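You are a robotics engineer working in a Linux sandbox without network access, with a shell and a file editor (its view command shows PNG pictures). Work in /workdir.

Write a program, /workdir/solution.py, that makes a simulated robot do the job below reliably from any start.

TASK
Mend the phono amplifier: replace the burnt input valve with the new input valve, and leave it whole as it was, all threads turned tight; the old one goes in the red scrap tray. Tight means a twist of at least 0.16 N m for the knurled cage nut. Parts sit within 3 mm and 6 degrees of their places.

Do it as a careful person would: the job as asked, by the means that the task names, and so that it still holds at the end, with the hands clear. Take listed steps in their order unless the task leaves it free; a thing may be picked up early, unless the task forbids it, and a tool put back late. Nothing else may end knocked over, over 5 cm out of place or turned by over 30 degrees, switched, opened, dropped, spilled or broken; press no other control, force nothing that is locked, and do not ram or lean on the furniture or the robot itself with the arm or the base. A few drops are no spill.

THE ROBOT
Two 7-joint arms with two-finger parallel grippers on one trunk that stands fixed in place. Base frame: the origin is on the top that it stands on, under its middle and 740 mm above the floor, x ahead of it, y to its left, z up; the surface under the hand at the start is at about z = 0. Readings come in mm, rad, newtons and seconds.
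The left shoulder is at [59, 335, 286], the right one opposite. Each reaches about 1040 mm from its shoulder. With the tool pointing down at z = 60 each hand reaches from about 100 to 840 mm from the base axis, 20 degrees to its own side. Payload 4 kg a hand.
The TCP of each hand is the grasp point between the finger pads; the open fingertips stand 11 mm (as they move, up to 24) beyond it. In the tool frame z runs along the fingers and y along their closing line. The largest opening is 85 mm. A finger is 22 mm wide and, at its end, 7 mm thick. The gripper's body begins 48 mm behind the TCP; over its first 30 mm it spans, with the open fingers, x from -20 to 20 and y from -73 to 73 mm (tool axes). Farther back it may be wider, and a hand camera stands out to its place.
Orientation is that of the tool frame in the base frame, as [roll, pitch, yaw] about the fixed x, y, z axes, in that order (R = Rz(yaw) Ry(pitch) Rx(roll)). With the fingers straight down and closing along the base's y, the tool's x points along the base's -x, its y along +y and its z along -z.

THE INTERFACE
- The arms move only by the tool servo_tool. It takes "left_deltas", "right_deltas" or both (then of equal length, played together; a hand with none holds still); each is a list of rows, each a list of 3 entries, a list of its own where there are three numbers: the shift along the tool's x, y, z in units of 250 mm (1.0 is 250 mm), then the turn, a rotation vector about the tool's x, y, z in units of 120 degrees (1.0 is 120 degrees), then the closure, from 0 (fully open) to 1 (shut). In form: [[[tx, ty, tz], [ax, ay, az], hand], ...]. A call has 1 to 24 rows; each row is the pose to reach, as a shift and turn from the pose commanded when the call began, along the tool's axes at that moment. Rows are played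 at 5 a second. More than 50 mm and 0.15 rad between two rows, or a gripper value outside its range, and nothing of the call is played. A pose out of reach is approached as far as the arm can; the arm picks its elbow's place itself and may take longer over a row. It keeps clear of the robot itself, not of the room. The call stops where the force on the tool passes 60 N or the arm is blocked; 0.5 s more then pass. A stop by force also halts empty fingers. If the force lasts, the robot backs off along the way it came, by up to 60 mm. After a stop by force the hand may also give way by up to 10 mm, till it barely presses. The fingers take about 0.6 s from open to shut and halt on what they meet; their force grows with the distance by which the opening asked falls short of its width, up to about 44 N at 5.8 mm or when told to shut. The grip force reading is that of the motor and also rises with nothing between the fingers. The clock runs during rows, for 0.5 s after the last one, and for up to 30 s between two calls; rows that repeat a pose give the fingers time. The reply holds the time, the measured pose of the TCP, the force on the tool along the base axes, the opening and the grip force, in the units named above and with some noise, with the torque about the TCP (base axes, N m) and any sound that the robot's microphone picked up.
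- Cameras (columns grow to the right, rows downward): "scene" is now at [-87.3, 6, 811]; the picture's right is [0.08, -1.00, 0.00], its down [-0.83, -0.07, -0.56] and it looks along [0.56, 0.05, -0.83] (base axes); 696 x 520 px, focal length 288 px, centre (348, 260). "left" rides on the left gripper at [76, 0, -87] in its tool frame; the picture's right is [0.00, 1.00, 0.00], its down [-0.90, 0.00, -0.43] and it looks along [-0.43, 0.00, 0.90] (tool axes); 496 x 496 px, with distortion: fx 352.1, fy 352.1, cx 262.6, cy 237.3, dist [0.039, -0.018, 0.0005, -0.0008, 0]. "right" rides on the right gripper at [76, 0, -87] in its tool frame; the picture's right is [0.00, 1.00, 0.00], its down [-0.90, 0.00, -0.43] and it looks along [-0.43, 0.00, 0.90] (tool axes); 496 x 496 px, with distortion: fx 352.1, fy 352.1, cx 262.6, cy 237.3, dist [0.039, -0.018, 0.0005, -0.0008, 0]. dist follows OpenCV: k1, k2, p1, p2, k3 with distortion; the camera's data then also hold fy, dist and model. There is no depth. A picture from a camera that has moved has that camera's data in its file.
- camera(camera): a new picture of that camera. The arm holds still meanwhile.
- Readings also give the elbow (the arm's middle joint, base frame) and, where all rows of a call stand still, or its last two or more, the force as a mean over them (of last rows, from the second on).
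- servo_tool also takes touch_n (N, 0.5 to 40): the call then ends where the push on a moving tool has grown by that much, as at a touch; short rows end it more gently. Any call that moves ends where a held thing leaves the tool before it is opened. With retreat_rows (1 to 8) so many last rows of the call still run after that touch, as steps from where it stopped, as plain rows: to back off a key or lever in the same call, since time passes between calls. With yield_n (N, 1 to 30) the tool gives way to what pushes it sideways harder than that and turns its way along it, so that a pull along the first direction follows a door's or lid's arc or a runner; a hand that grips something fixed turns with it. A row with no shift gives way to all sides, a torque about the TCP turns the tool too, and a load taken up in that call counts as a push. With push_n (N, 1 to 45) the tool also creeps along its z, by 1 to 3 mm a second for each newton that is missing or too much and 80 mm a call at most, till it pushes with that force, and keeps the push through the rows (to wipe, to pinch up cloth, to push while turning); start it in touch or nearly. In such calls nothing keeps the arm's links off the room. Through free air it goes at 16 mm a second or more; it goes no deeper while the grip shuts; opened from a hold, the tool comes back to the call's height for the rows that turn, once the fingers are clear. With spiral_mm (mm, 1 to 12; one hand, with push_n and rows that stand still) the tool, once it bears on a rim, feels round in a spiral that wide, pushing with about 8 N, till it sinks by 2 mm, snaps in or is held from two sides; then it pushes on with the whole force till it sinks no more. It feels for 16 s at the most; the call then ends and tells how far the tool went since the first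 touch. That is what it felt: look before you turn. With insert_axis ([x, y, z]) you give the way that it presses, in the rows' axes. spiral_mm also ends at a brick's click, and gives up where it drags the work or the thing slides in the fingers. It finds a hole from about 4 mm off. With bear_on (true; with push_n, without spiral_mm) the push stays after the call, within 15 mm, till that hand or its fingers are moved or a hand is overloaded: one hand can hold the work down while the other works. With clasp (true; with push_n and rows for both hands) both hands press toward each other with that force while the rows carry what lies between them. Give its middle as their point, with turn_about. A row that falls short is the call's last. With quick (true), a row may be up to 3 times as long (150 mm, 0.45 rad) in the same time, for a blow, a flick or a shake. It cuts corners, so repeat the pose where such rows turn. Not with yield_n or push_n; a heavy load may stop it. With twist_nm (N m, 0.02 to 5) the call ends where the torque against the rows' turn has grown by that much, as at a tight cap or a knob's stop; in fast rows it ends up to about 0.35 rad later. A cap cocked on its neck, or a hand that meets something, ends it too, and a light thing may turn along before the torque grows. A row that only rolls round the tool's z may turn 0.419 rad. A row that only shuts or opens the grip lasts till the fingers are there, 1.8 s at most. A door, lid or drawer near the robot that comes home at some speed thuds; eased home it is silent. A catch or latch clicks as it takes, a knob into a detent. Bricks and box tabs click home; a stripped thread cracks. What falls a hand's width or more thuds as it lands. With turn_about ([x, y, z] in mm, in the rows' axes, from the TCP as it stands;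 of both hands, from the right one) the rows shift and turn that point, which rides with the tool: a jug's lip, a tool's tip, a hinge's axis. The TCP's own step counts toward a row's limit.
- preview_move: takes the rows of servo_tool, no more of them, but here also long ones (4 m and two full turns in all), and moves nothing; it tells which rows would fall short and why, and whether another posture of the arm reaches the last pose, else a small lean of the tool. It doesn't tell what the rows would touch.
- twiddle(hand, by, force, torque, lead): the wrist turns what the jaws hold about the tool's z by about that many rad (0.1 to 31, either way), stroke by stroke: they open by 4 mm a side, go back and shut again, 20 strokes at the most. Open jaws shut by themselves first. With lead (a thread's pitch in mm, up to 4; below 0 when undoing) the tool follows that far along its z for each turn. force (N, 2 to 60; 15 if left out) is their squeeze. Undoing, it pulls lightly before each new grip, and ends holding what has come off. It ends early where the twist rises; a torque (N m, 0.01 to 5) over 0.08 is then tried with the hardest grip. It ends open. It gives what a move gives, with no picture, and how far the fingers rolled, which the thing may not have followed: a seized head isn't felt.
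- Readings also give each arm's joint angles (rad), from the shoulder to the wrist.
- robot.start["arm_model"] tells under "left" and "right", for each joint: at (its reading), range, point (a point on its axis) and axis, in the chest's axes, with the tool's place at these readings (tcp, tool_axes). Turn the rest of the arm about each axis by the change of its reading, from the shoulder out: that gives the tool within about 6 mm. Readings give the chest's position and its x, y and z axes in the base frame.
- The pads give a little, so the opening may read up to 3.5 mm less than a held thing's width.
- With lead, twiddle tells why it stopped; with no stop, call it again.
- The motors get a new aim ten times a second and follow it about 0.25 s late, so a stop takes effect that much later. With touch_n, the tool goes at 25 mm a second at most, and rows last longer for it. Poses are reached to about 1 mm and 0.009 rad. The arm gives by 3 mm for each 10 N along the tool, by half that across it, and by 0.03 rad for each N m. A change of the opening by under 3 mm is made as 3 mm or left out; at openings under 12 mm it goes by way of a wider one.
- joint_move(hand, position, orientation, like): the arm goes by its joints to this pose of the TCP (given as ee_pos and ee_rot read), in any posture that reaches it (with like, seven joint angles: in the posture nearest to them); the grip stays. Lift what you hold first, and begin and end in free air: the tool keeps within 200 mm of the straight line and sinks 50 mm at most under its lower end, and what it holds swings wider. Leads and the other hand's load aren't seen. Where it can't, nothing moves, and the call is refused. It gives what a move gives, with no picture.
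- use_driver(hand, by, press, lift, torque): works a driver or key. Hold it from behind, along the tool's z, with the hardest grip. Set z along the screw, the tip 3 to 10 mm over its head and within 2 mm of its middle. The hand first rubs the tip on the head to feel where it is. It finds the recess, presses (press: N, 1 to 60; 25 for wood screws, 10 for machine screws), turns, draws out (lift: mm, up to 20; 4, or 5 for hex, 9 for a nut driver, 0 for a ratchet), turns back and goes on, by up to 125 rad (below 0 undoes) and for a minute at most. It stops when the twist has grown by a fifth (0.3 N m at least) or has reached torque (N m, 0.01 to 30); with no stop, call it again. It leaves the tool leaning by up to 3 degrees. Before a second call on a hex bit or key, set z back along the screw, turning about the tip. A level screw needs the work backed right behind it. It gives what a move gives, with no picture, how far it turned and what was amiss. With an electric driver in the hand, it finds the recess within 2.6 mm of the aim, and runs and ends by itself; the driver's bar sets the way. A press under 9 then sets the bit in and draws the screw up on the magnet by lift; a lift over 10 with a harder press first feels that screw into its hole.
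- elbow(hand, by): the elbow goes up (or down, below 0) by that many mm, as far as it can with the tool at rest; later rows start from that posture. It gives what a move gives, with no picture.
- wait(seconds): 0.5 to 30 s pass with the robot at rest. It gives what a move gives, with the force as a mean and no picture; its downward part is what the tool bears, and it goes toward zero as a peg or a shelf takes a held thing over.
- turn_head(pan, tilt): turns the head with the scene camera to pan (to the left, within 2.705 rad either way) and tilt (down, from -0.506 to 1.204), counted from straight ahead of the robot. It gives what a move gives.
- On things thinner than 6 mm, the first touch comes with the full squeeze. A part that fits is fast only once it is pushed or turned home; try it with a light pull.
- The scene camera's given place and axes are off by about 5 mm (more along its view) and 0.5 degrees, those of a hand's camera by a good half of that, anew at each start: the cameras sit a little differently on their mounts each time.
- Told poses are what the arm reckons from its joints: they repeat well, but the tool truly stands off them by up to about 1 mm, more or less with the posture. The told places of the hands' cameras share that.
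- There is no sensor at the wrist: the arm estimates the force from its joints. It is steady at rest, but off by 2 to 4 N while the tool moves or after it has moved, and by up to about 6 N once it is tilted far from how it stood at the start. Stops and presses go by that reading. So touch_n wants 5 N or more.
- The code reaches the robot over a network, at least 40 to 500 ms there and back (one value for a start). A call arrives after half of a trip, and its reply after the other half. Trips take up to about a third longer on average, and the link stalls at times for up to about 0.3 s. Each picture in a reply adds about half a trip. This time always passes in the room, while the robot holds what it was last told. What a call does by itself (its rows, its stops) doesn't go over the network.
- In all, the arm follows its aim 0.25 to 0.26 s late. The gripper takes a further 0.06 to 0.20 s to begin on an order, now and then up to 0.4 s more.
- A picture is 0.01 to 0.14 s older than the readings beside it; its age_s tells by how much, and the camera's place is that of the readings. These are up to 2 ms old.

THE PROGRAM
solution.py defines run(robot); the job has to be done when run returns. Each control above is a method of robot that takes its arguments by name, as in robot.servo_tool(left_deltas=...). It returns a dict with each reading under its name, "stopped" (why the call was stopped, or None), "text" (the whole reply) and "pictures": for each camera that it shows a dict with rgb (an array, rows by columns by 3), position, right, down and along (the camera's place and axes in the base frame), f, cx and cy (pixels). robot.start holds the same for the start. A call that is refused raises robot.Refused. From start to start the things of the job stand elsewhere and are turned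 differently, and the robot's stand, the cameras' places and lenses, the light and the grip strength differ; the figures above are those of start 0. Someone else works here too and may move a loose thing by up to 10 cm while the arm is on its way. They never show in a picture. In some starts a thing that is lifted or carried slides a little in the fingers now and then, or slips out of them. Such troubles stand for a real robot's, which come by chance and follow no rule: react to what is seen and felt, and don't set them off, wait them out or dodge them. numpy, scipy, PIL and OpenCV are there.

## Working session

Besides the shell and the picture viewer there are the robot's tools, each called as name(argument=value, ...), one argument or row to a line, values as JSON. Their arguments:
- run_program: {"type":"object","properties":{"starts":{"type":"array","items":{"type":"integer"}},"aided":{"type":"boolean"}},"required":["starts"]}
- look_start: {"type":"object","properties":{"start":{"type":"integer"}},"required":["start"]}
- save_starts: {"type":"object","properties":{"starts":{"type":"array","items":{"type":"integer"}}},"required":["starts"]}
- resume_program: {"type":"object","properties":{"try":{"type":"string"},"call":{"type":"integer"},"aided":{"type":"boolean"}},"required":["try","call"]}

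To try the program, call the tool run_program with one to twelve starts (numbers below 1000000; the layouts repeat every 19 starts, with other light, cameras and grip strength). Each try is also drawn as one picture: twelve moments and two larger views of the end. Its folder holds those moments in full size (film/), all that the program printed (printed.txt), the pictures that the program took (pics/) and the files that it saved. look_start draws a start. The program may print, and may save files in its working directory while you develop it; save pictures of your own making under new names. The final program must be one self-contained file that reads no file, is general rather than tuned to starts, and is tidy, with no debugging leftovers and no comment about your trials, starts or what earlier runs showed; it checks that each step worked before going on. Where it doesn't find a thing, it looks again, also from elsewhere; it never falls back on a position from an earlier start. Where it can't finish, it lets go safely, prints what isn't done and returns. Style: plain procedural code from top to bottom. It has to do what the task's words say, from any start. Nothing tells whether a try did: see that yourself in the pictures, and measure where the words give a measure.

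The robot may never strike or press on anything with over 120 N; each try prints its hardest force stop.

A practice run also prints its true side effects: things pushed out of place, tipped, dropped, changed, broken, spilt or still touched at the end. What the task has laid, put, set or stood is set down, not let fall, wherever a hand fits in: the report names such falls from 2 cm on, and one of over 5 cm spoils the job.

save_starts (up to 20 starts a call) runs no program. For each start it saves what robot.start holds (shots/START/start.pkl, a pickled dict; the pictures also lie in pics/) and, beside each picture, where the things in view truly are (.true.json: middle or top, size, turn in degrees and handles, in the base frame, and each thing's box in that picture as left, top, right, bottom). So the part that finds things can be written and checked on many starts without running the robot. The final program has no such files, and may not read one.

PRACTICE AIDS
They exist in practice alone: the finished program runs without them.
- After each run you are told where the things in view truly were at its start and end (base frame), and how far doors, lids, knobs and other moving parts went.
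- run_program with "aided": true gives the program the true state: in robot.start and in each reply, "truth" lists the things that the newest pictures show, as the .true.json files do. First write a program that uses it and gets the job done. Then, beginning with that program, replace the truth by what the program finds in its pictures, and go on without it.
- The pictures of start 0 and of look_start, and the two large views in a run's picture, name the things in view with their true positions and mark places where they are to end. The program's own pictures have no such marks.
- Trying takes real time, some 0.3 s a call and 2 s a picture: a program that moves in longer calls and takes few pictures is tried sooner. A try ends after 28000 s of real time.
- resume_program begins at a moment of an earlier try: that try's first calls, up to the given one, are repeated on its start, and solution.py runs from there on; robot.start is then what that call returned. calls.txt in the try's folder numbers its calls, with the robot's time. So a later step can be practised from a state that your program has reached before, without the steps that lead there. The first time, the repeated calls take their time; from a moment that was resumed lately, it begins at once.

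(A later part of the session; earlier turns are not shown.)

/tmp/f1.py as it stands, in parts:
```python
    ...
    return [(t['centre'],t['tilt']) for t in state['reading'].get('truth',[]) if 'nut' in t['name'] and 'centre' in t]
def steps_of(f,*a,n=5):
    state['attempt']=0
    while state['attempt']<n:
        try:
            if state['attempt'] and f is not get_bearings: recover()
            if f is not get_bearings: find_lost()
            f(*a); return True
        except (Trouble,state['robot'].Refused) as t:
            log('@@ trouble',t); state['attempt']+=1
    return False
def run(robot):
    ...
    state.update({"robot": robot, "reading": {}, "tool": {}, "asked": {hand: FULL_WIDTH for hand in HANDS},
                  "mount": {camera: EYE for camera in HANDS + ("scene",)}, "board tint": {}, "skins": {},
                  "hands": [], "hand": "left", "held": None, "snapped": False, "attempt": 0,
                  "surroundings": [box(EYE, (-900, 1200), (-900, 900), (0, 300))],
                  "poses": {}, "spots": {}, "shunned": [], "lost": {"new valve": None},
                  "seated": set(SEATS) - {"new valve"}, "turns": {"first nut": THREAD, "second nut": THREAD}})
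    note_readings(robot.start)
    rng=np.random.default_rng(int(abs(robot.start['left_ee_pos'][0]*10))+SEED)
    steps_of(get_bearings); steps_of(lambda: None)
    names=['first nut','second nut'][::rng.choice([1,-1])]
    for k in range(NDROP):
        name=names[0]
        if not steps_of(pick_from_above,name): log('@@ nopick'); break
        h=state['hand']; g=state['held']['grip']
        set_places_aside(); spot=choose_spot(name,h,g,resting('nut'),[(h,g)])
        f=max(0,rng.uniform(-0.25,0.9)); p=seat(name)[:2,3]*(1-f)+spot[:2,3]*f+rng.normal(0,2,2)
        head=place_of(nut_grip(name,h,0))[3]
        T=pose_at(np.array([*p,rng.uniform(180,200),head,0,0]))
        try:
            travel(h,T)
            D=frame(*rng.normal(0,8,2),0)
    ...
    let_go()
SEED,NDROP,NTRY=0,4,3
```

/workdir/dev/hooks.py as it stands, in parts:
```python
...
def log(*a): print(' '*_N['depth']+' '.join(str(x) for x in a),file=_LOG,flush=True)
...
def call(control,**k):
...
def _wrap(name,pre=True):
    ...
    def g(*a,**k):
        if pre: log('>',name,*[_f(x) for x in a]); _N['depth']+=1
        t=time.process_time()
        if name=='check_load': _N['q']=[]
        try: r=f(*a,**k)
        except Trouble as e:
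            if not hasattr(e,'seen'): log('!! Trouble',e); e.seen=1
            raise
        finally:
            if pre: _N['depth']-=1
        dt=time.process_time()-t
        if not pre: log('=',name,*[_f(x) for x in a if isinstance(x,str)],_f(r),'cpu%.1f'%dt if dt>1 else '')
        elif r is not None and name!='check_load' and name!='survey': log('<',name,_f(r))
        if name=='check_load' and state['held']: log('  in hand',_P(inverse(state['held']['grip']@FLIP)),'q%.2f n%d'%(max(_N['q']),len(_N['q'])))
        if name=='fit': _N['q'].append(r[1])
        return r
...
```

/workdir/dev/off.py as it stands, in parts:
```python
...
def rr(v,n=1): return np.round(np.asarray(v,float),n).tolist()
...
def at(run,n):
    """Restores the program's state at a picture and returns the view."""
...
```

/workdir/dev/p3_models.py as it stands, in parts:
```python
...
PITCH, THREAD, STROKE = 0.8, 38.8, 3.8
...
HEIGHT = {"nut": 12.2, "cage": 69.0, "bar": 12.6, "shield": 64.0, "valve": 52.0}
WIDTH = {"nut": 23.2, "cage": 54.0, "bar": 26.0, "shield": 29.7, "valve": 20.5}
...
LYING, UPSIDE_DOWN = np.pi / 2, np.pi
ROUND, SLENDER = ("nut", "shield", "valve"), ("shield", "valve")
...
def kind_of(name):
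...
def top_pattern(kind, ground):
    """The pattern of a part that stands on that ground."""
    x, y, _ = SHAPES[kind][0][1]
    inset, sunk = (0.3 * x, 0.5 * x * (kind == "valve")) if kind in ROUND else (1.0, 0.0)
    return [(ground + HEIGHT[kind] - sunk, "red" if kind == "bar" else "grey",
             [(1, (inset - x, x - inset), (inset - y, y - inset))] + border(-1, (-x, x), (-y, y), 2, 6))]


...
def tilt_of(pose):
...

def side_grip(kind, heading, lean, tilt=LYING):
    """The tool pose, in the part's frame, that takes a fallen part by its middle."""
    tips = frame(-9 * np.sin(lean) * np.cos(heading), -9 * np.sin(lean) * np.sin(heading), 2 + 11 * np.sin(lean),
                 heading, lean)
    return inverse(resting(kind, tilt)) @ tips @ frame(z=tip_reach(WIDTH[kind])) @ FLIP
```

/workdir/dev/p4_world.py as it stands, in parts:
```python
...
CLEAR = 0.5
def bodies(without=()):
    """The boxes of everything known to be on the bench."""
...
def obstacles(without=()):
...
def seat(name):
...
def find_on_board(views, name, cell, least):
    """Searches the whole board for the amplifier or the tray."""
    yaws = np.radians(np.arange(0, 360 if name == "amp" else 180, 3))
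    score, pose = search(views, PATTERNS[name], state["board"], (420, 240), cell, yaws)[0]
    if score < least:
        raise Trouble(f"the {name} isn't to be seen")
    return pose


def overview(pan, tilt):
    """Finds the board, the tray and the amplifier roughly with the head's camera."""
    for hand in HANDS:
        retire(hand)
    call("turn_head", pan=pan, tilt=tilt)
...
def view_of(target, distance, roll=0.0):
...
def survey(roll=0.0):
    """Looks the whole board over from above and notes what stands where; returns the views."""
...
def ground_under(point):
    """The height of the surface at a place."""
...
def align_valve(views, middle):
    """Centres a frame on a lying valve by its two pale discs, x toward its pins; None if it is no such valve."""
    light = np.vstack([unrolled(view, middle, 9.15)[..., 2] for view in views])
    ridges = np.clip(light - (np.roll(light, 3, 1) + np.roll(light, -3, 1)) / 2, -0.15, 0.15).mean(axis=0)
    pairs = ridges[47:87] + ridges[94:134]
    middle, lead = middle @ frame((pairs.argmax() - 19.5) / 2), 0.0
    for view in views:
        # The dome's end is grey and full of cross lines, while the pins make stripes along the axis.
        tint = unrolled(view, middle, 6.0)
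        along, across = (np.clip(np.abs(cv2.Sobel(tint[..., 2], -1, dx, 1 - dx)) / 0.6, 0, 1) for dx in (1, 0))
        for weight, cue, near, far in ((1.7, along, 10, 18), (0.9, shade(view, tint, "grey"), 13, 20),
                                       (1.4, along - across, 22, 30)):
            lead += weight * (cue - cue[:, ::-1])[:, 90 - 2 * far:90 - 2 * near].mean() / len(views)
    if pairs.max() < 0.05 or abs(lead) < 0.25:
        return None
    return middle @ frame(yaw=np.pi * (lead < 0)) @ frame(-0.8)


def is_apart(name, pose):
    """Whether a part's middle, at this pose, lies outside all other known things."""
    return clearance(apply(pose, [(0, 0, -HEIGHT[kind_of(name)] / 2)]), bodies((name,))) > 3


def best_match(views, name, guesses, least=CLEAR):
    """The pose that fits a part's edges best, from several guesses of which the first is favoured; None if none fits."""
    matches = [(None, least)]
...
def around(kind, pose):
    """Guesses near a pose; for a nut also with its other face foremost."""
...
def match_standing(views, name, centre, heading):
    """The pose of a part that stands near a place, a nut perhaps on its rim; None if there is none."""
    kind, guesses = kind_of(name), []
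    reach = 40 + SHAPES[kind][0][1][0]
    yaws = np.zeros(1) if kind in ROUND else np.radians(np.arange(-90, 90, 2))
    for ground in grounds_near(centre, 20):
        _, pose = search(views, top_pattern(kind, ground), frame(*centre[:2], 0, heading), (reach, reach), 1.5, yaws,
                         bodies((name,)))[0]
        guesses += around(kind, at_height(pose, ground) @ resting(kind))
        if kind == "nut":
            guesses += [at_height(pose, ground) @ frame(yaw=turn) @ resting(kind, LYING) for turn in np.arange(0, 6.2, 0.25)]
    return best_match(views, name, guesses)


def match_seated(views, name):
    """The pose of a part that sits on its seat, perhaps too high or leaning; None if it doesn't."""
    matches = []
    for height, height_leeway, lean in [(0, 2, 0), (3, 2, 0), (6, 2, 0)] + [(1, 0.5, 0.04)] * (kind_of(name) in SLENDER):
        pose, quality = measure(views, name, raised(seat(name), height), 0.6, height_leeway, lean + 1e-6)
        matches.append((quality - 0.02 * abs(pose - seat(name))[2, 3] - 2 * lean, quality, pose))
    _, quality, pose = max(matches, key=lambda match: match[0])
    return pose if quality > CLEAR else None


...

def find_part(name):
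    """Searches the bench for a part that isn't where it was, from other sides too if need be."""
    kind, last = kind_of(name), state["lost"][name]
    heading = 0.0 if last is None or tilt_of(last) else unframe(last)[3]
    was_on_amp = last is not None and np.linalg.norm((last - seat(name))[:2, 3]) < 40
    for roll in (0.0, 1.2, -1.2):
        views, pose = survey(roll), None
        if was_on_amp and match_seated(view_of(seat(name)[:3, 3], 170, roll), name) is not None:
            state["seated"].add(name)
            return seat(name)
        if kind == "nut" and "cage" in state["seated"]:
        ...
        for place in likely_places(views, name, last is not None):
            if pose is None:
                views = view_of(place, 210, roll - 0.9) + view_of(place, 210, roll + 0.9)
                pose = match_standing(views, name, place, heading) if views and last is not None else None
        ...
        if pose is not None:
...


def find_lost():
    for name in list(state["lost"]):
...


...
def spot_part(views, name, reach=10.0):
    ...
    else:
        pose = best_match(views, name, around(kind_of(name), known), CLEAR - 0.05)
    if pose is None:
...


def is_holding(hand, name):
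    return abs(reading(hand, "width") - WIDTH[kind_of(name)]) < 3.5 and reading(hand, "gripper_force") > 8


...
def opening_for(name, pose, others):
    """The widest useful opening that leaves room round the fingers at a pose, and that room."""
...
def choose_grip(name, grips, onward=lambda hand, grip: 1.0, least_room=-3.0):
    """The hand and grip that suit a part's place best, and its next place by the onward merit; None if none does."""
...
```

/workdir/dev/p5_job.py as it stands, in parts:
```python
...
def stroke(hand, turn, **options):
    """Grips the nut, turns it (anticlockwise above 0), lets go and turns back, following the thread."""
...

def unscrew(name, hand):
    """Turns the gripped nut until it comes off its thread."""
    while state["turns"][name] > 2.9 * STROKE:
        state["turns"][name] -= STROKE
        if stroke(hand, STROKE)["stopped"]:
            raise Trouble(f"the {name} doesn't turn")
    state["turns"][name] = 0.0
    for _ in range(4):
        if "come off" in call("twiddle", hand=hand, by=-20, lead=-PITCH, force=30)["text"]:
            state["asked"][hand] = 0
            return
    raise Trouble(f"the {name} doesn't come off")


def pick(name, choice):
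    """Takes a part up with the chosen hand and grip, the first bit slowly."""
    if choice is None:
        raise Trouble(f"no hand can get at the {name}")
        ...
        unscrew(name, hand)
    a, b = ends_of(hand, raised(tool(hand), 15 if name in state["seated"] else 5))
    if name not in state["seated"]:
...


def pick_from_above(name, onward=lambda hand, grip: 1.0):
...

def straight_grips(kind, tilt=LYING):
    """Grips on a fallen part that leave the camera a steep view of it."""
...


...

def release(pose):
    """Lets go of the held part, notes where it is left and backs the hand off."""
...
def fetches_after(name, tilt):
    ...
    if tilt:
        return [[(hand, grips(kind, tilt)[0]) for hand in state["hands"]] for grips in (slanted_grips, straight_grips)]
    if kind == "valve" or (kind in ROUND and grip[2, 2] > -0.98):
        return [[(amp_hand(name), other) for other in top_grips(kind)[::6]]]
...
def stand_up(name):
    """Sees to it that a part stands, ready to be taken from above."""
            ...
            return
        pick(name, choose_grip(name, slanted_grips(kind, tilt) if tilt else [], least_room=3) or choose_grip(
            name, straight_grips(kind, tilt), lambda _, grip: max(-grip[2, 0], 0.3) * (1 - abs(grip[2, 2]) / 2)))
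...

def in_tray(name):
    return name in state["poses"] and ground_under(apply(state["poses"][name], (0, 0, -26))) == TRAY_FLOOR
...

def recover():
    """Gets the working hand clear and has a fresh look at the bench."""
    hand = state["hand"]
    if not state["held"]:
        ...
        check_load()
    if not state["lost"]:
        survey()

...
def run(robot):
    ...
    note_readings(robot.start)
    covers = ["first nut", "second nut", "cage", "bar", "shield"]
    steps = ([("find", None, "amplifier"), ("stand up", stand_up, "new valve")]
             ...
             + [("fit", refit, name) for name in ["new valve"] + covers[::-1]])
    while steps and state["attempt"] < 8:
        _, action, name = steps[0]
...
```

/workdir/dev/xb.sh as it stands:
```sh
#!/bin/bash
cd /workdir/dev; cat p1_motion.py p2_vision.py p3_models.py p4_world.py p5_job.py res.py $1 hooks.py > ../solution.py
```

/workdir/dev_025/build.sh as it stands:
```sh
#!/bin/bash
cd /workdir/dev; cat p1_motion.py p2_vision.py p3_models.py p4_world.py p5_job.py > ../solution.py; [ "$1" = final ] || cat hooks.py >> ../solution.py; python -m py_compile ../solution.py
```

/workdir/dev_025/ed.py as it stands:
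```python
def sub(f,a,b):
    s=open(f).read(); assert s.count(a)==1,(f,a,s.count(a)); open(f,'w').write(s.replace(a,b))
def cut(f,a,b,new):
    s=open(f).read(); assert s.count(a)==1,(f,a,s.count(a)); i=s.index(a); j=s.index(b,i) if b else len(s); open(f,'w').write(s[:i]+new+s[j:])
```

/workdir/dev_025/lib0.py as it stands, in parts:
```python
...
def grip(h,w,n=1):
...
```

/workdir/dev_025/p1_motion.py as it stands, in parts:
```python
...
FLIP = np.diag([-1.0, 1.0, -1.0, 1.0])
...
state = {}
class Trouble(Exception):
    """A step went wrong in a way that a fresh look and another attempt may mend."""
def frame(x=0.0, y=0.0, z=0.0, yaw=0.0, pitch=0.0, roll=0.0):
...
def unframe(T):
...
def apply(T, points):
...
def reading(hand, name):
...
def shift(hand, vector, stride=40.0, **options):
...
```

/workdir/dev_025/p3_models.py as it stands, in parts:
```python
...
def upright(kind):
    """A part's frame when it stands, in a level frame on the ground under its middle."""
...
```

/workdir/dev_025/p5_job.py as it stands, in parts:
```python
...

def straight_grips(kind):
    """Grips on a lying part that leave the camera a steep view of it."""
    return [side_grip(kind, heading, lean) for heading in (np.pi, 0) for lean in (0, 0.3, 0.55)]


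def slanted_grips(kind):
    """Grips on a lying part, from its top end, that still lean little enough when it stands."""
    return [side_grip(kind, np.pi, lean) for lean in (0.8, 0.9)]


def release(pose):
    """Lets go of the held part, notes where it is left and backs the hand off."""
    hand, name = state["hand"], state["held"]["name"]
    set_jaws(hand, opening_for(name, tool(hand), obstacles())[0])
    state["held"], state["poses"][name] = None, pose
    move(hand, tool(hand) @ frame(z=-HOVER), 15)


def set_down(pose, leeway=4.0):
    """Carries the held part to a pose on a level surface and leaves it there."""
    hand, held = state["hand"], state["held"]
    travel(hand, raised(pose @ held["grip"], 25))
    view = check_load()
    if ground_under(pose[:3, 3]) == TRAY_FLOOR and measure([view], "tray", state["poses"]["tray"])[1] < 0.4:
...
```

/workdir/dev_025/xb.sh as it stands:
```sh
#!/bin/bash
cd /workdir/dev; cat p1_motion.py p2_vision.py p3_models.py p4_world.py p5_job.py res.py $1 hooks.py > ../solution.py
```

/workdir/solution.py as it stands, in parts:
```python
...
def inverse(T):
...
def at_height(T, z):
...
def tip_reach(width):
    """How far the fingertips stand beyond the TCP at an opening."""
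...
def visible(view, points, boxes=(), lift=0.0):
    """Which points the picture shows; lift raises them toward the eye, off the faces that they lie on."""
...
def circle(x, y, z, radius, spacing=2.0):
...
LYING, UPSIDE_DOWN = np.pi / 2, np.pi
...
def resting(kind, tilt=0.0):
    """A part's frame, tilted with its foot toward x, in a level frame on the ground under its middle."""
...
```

View /tmp/m.png

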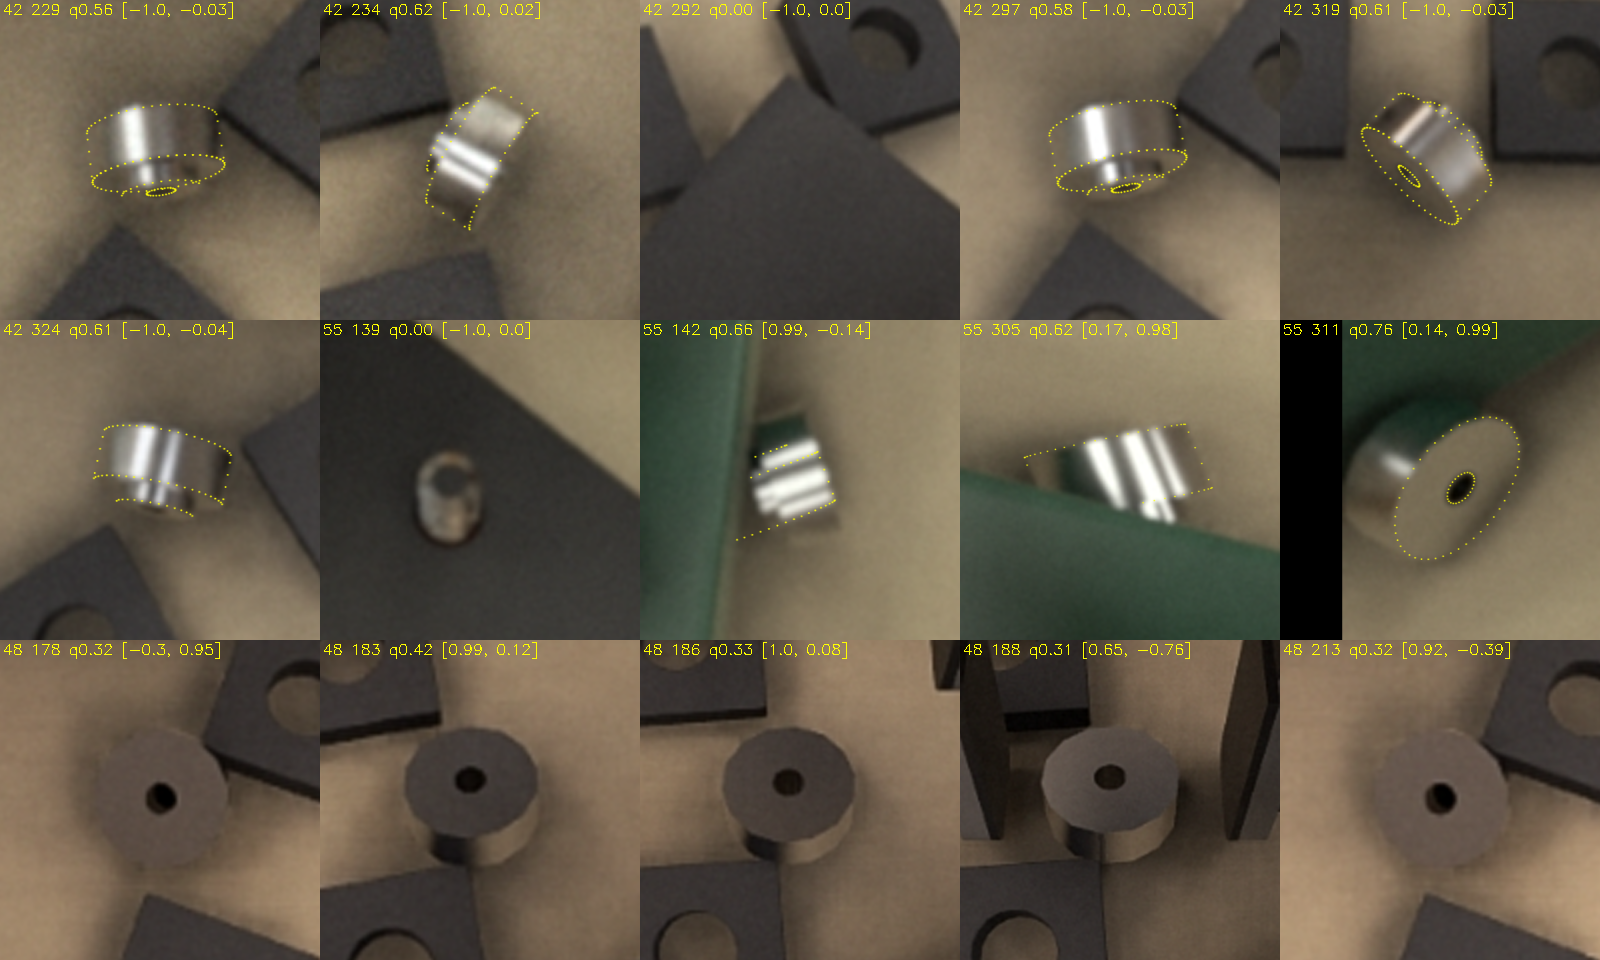

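```bash
cd /workdir/dev; cat > /tmp/e.py <<'E'
from ed import *
sub('p3_models.py','''    inset, sunk = (0.3 * x, 0.5 * x * (kind == "valve")) if kind in ROUND else (1.0, 0.0)
''','''    inset, sunk = 0.3 * x if kind in ROUND else 1.0, 5.0 * (kind in ("valve", "nut"))
''')
sub('p4_world.py','''around(kind_of(name), known), CLEAR - 0.05)''','''around(kind_of(name), known), 0.38 if kind_of(name) == "nut" else CLEAR)''')
sub('p4_world.py','''    raise Trouble(f"the {name} isn't to be seen")


def find_lost():
    for name in list(state["lost"]):
        state["poses"][name] = find_part(name)
        del state["lost"][name]
''','''    return None


def locate(name):
    """Searches for a part if it is lost; tells whether its place is known."""
    pose = find_part(name) if name in state["lost"] else None
    if pose is not None:
        state["poses"][name] = pose
        del state["lost"][name]
    return name not in state["lost"]
''')
sub('p4_world.py','''    return abs(reading(hand, "width") - WIDTH[kind_of(name)]) < 3.5 and reading(hand, "gripper_force") > 8
''','''    sizes = (WIDTH["nut"], HEIGHT["nut"]) if kind_of(name) == "nut" else (WIDTH[kind_of(name)],)
    return min(abs(reading(hand, "width") - size) for size in sizes) < 3.5 and reading(hand, "gripper_force") > 8
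''')
cut('p5_job.py','def unscrew','def pick(','''def unscrew(name, hand):
    """Turns the gripped nut until it comes off its thread, and draws it gently off the stud."""
    while state["turns"][name] > 2.9 * STROKE:
        state["turns"][name] -= STROKE
        if stroke(hand, STROKE)["stopped"]:
            raise Trouble(f"the {name} doesn't turn")
    if state["turns"][name]:
        state["turns"][name] = 0.0
        if not any("come off" in call("twiddle", hand=hand, by=-20, lead=-PITCH, force=30)["text"] for _ in range(2)):
            raise Trouble(f"the {name} doesn't come off")
        state["asked"][hand] = 0
    if shift(hand, (0, 0, 7), 1.5, touch_n=10)["stopped"] and is_holding(hand, name):
        state["turns"][name] = STROKE
        raise Trouble(f"the {name} is still on its thread")


''')
sub('p5_job.py','''15 if name in state["seated"] else 5))''','''15 if name in state["seated"] and kind_of(name) != "nut" else 5))''')
cut('p5_job.py','def straight_grips','def release','''def straight_grips(kind):
    """Grips on a lying part that leave the camera a steep view of it."""
    return [side_grip(kind, heading, lean) for heading in (np.pi, 0) for lean in (0, 0.3, 0.55)]


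def slanted_grips(kind, tilt):
    """Grips on a fallen part that still lean little enough when it is a quarter turn nearer to upright."""
    if tilt == UPSIDE_DOWN:
        return [side_grip(kind, heading, 0.9, tilt) for heading in np.arange(12) * np.pi / 6]
    return [side_grip(kind, np.pi, lean) for lean in (0.8, 0.9)]


def grip_on_fallen(name, tilt):
    """A grip that can stand a part up or, where there is no room for that, one that can bring it into the open."""
    kind = kind_of(name)
    choice = choose_grip(name, slanted_grips(kind, tilt), least_room=3) if tilt else None
    if kind == "nut":
        grips = [side_grip(kind, heading, 0, tilt) @ frame(x) for heading in np.arange(24) * np.pi / 12 for x in (0, -6, 6)]
        return choice or choose_grip(name, grips, least_room=-1)
    return choice or choose_grip(name, straight_grips(kind), lambda _, grip: max(-grip[2, 0], 0.3) - abs(grip[2, 2]) / 2)


''')
sub('p5_job.py','''        return [[(hand, grips(kind, tilt)[0]) for hand in state["hands"]] for grips in (slanted_grips, straight_grips)]
''','''        return [[(hand, other) for hand in state["hands"]]
                for other in (slanted_grips(kind, tilt)[0], side_grip(kind, np.pi, 0, tilt))]
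''')
cut('p5_job.py','''        pick(name, choose_grip(name, slanted_grips(kind, tilt) if''','def in_tray','''        pick(name, grip_on_fallen(name, tilt))
    raise Trouble(f"the {name} can't be stood up")


def remove(name):
    """Takes a part off the amplifier, or from where it fell, and stands it on a place of its own."""
    stand_up(name)
    if name in state["seated"] or name not in state["spots"]:
        pick_from_above(name)
        stand_up(name)


def clear_off(name):
    """Takes a nut off the cage; one that has fallen farther is left until the covers are off and there is room."""
    if state["held"] or (name in state["poses"] and state["poses"][name][2, 3] > seat("cage")[2, 3]):
        remove(name)


''')
sub('p5_job.py','def recover():','def recover(name):')
sub('p5_job.py','    if not state["lost"]:\n        survey()','    if name not in state["lost"]:\n        survey()')
cut('p5_job.py','    covers = ["first nut"','    while steps','''    nuts, covers = ["first nut", "second nut"], ["cage", "bar", "shield"]
    steps = ([("find", None, "amplifier"), ("stand up", stand_up, "new valve")]
             + [("undo", clear_off, name) for name in nuts] + [("put aside", remove, name) for name in covers + nuts]
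             + [("scrap", scrap, "burnt valve")] + [("fit", refit, name) for name in ["new valve"] + (nuts + covers)[::-1]])
''')
sub('p5_job.py','''                    recover()
                find_lost()
''','''                    recover(name)
                if not locate(name) and action is not clear_off:
                    raise Trouble(f"the {name} isn't to be seen")
''')
s=open('hooks.py').read()
s=s.replace("        if not pre: log(","        if name in('best_match',): _N['mute']=0\n        if _N.get('mute') or name=='fit': pass\n        elif not pre: log(")
s=s.replace("        t=time.process_time()\n","        t=time.process_time()\n        if name=='best_match': _N['mute']=1; _N['qq']=[]\n")
s=s.replace("'cpu%.1f'%dt if dt>1 else '')","'cpu%.1f'%dt if dt>1 else '','q%.2f'%max(_N['qq']) if name=='best_match' else '')")
s=s.replace("        if name=='fit': _N['q'].append(r[1])","        if name=='fit': _N['q'].append(r[1]); _N.setdefault('qq',[]).append(r[1])")
open('hooks.py','w').write(s)
s=open('/tmp/f1.py').read()
s=s.replace("recover()","recover(state['cur'])").replace("find_lost()","need(state['cur'])").replace("steps_of(get_bearings); steps_of(lambda: None)","state['cur']='new valve'; steps_of(get_bearings); steps_of(lambda: None)")
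s=s.replace("name=names[0]\n","name=state['cur']=names[0]\n").replace("if not steps_of(pick_from_above,name)","if not steps_of(lambda: (stand_up(name),pick_from_above(name)))")
s=s.replace("def steps_of","def need(name):\n    if not locate(name): raise Trouble('not seen')\ndef steps_of").replace("SEED,NDROP,NTRY=0,4,3","SEED,NDROP,NTRY=1,5,3")
open('/tmp/f1.py','w').write(s)
E
PYTHONPATH=. python /tmp/e.py; sed -n '/^def _wrap/,/^for _n/p' hooks.py
cat > /tmp/t76.py <<'E'
exec(open('/workdir/dev/off.py').read())
def show(T): return None if T is None else (rr(apply(T,(0,0,-6.1))),rr(T[:3,2],2))
for run,ns,name,c in (('026_start42',(229,234),'first nut',(614.5,-100.9,23)),('026_start55',(139,142),'second nut',(529,27,23)),('026_start48',(178,183),'first nut',(565,-64,23)),('026_start55',(346,350),'first nut',(469,-21,64)),('022_start49',(214,218),'second nut',(477,216,23))):
    vs=[at(run,n) for n in ns]; state['robot']=None
    p=match_standing(vs,name,np.array(c,float),0); print(run,show(p),[(t['centre'],t['tilt'],t['yaw']) for t in vs[1]['truth'] if 'nut' in t['name'] and 'centre' in t and t['centre'][2]<100])
    if p is not None:
        state['poses'][name]=p
        for k in range(2):
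            ch=grip_on_fallen(name,tilt_of(p)); print('   ',ch and (ch[0],rr(unframe(p@ch[1]@FLIP),2),opening_for(name,p@ch[1],obstacles((name,)))))
            for x in('cage','bar','shield'): state['poses'].pop(x,None)
E
python /tmp/t76.py
```

```text
def _wrap(name,pre=True):
    f=globals()[name]
    def g(*a,**k):
        if pre: log('>',name,*[_f(x) for x in a]); _N['depth']+=1
        t=time.process_time()
        if name=='best_match': _N['mute']=1; _N['qq']=[]
        if name=='check_load': _N['q']=[]
        try: r=f(*a,**k)
        except Trouble as e:
            if not hasattr(e,'seen'): log('!! Trouble',e); e.seen=1
            raise
        finally:
            if pre: _N['depth']-=1
        dt=time.process_time()-t
        if name in('best_match',): _N['mute']=0
        if _N.get('mute') or name=='fit': pass
        elif not pre: log('=',name,*[_f(x) for x in a if isinstance(x,str)],_f(r),'cpu%.1f'%dt if dt>1 else '','q%.2f'%max(_N['qq']) if name=='best_match' else '')
        elif r is not None and name!='check_load' and name!='survey': log('<',name,_f(r))
        if name=='check_load' and state['held']: log('  in hand',_P(inverse(state['held']['grip']@FLIP)),'q%.2f n%d'%(max(_N['q']),len(_N['q'])))
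        if name=='fit': _N['q'].append(r[1]); _N.setdefault('qq',[]).append(r[1])
        return r
    globals()[name]=g
for _n in 'overview calibrate survey find_part spot_part check_load grasp pick release set_down stand_up unscrew remove scrap refit descend recover let_go plug_in press_down screw_on ease_off_ledge'.split():
026_start42 ([617.3, -99.0, 22.8], [-1.0, -0.03, -0.0]) [([617.0, -99.0, 22.0], 90, -89.0)]
    ('right', [617.32, -98.97, 37.18, 2.39, 0.0, -0.0], (39.2, 1.7566619711906135))
    ('right', [622.61, -101.8, 37.18, 2.65, 0.0, -0.0], (39.2, 2.0815789123873216))
026_start55 ([528.0, 20.6, 22.6], [0.99, -0.14, 0.0]) [([529.0, 27.0, 22.0], 90, 171.0)]
    None
    None
026_start48 ([566.4, -63.9, 17.1], [0.0, -0.0, 1.0]) [([565.0, -64.0, 19.0], 21, 111.0)]
    ('right', [571.63, -66.88, 37.02, 2.62, -0.0, -0.0], (39.2, -0.5831528043360161))
    ('right', [571.63, -66.88, 37.02, 2.62, -0.0, -0.0], (39.2, 1.1085926328792226))
026_start55 ([468.6, -21.3, 58.4], [-0.0, 0.0, -1.0]) [([469.0, -21.0, 59.0], 180, -52.0), ([529.0, 27.0, 22.0], 90, 171.0)]
    None
    ('left', [465.58, -16.12, 78.31, 2.09, -0.0, 0.0], (39.2, 0.43144631636474884))
022_start49 ([477.1, 216.0, 26.5], [-0.35, -0.94, 0.0]) [([598.0, -267.0, 17.0], 0, -124.0), ([477.0, 215.0, 22.0], 90, -20.0)]
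    ('left', [476.54, 210.0, 40.84, -1.66, -0.0, -0.0], (39.2, 8.036296615230532))
    ('left', [476.54, 210.0, 40.84, 1.48, 0.0, 0.0], (39.2, 8.036296615230532))
```

```bash
cd /workdir/dev; cat > /tmp/e.py <<'E'
from ed import *
cut('p4_world.py','''        guesses += around(kind, at_height(pose''','def match_seated','''        if ground_under(pose[:3, 3]) == ground:
            guesses += around(kind, at_height(pose, ground) @ resting(kind))
            guesses += [at_height(pose, ground) @ frame(yaw=turn) @ resting(kind, LYING)
                        for turn in np.arange(0, 2 * np.pi, 0.25) if kind == "nut"]
    return best_match(views, name, guesses)


''')
sub('p4_world.py','''views = view_of(place, 210, roll - 0.9) + view_of(place, 210, roll + 0.9)''','''views = close_views(place, roll)''')
sub('p4_world.py','''def find_part(''','''def close_views(place, roll):
    """Views of a place from several sides, until two of them show it unhidden."""
    views, ring = [], circle(*place, 8.0)[:, :3]
    for turn in (-0.9, 0.9, -2.0, 2.0):
        if sum(visible(view, ring, bodies()).mean() > 0.7 for view in views) < 2:
            views += view_of(place, 210, roll + turn)
    return views


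def find_part(''')
s=open('hooks.py').read().replace("max(_N['qq'])","max(_N['qq']+[0])"); open('hooks.py','w').write(s)
E
PYTHONPATH=. python /tmp/e.py
cat > /tmp/t76.py <<'E'
exec(open('/workdir/dev/off.py').read())
def show(T): return None if T is None else (rr(apply(T,(0,0,-6.1))),rr(T[:3,2],2))
for run,ns,name,c in (('026_start55',(305,311),'second nut',(529,27,23)),('022_start49',(214,218),'second nut',(477,216,23))):
    vs=[at(run,n) for n in ns]; state['robot']=None
    p=match_standing(vs,name,np.array(c,float),0); print(run,show(p))
    if p is not None:
        state['poses'][name]=p
        for k in range(2):
            ch=grip_on_fallen(name,tilt_of(p)); print('   ',ch and (ch[0],rr(unframe(p@ch[1]@FLIP),2),opening_for(name,p@ch[1],obstacles((name,)))))
            for x in('cage','bar','shield'): state['poses'].pop(x,None)
E
python /tmp/t76.py; ./xb.sh /tmp/f1.py; python -m py_compile ../solution.py
```

```text
026_start55 ([529.0, 26.2, 23.0], [0.15, 0.99, -0.0])
    None
    None
022_start49 ([477.2, 215.3, 23.0], [-0.32, -0.95, 0.0])
    ('left', [476.8, 209.29, 37.4, -1.63, -0.0, -0.0], (39.2, 7.127081998179893))
    ('left', [476.8, 209.29, 37.4, -1.63, -0.0, -0.0], (39.2, 7.127081998179893))
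```

```bash
cd /workdir/dev; cat > /tmp/e.py <<'E'
from ed import *
cut('p3_models.py','def side_grip',None,'''def side_grip(kind, heading, lean, tilt=LYING, offset=0.0):
    """The tool pose, in the part's frame, that takes a fallen part by its middle, the fingertips close to the ground."""
    tips = frame(yaw=heading) @ frame(offset - 9 * np.sin(lean), 0, 2 + 11 * abs(np.sin(lean)), pitch=lean)
    return inverse(resting(kind, tilt)) @ tips @ frame(z=tip_reach(WIDTH[kind])) @ FLIP


''')
sub('p5_job.py','''        grips = [side_grip(kind, heading, 0, tilt) @ frame(x) for heading in np.arange(24) * np.pi / 12 for x in (0, -6, 6)]
''','''        grips = [side_grip(kind, heading, lean, tilt, offset) for heading in np.arange(24) * np.pi / 12
                 for lean, offset in ((0, 0), (0, 6), (0, -6), (0.3, 7), (-0.3, -7))]
''')
E
PYTHONPATH=. python /tmp/e.py; time python /tmp/t76.py; ./xb.sh /tmp/f1.py; python -m py_compile ../solution.py
```

```text
026_start55 ([529.0, 26.2, 23.0], [0.15, 0.99, -0.0])
    ('left', [536.15, 35.15, 39.55, 0.89, 0.3, -0.0], (39.2, -0.8666230485679909))
    ('left', [536.15, 35.15, 39.55, 0.89, 0.3, -0.0], (39.2, 1.272952650129966))
022_start49 ([477.2, 215.3, 23.0], [-0.32, -0.95, 0.0])
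    ('right', [476.45, 203.87, 39.58, -1.63, 0.3, -0.0], (39.2, 6.922867844518901))
    ('right', [476.45, 203.87, 39.58, -1.63, 0.3, -0.0], (39.2, 8.84657868122897))
real	0m8.126s
user	0m8.270s
sys	0m0.056s
```

```bash
cd /workdir/dev; cat > /tmp/e.py <<'E'
from ed import *
cut('p5_job.py','''    if kind == "nut":
        grips = [side_grip''','def release','''    if kind != "nut":
        return choice or choose_grip(name, straight_grips(kind), lambda _, grip: max(-grip[2, 0], 0.3) - abs(grip[2, 2]) / 2)
    for lean, offset, room in ((0, 0, 2), (0, 6, 1), (0.3, 7, -1)):
        choice = choice or choose_grip(name, [side_grip(kind, heading, side * lean, tilt, side * offset) for side in (-1, 1)
                                              for heading in np.arange(24) * np.pi / 12], least_room=room)
    return choice


''')
E
PYTHONPATH=. python /tmp/e.py; time python /tmp/t76.py; ./xb.sh /tmp/f1.py; python -m py_compile ../solution.py
```

```text
026_start55 ([529.0, 26.2, 23.0], [0.15, 0.99, -0.0])
    ('left', [536.15, 35.15, 39.55, 0.89, 0.3, -0.0], (39.2, -0.8666230485679909))
    ('left', [536.15, 35.15, 39.55, 0.89, 0.3, -0.0], (39.2, 1.272952650129966))
022_start49 ([477.2, 215.3, 23.0], [-0.32, -0.95, 0.0])
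    ('left', [477.17, 215.28, 37.4, -1.63, -0.0, -0.0], (39.2, 3.160779717025357))
    ('left', [477.17, 215.28, 37.4, -1.63, -0.0, -0.0], (39.2, 3.160779717025357))
real	0m10.307s
user	0m10.479s
sys	0m0.032s
```

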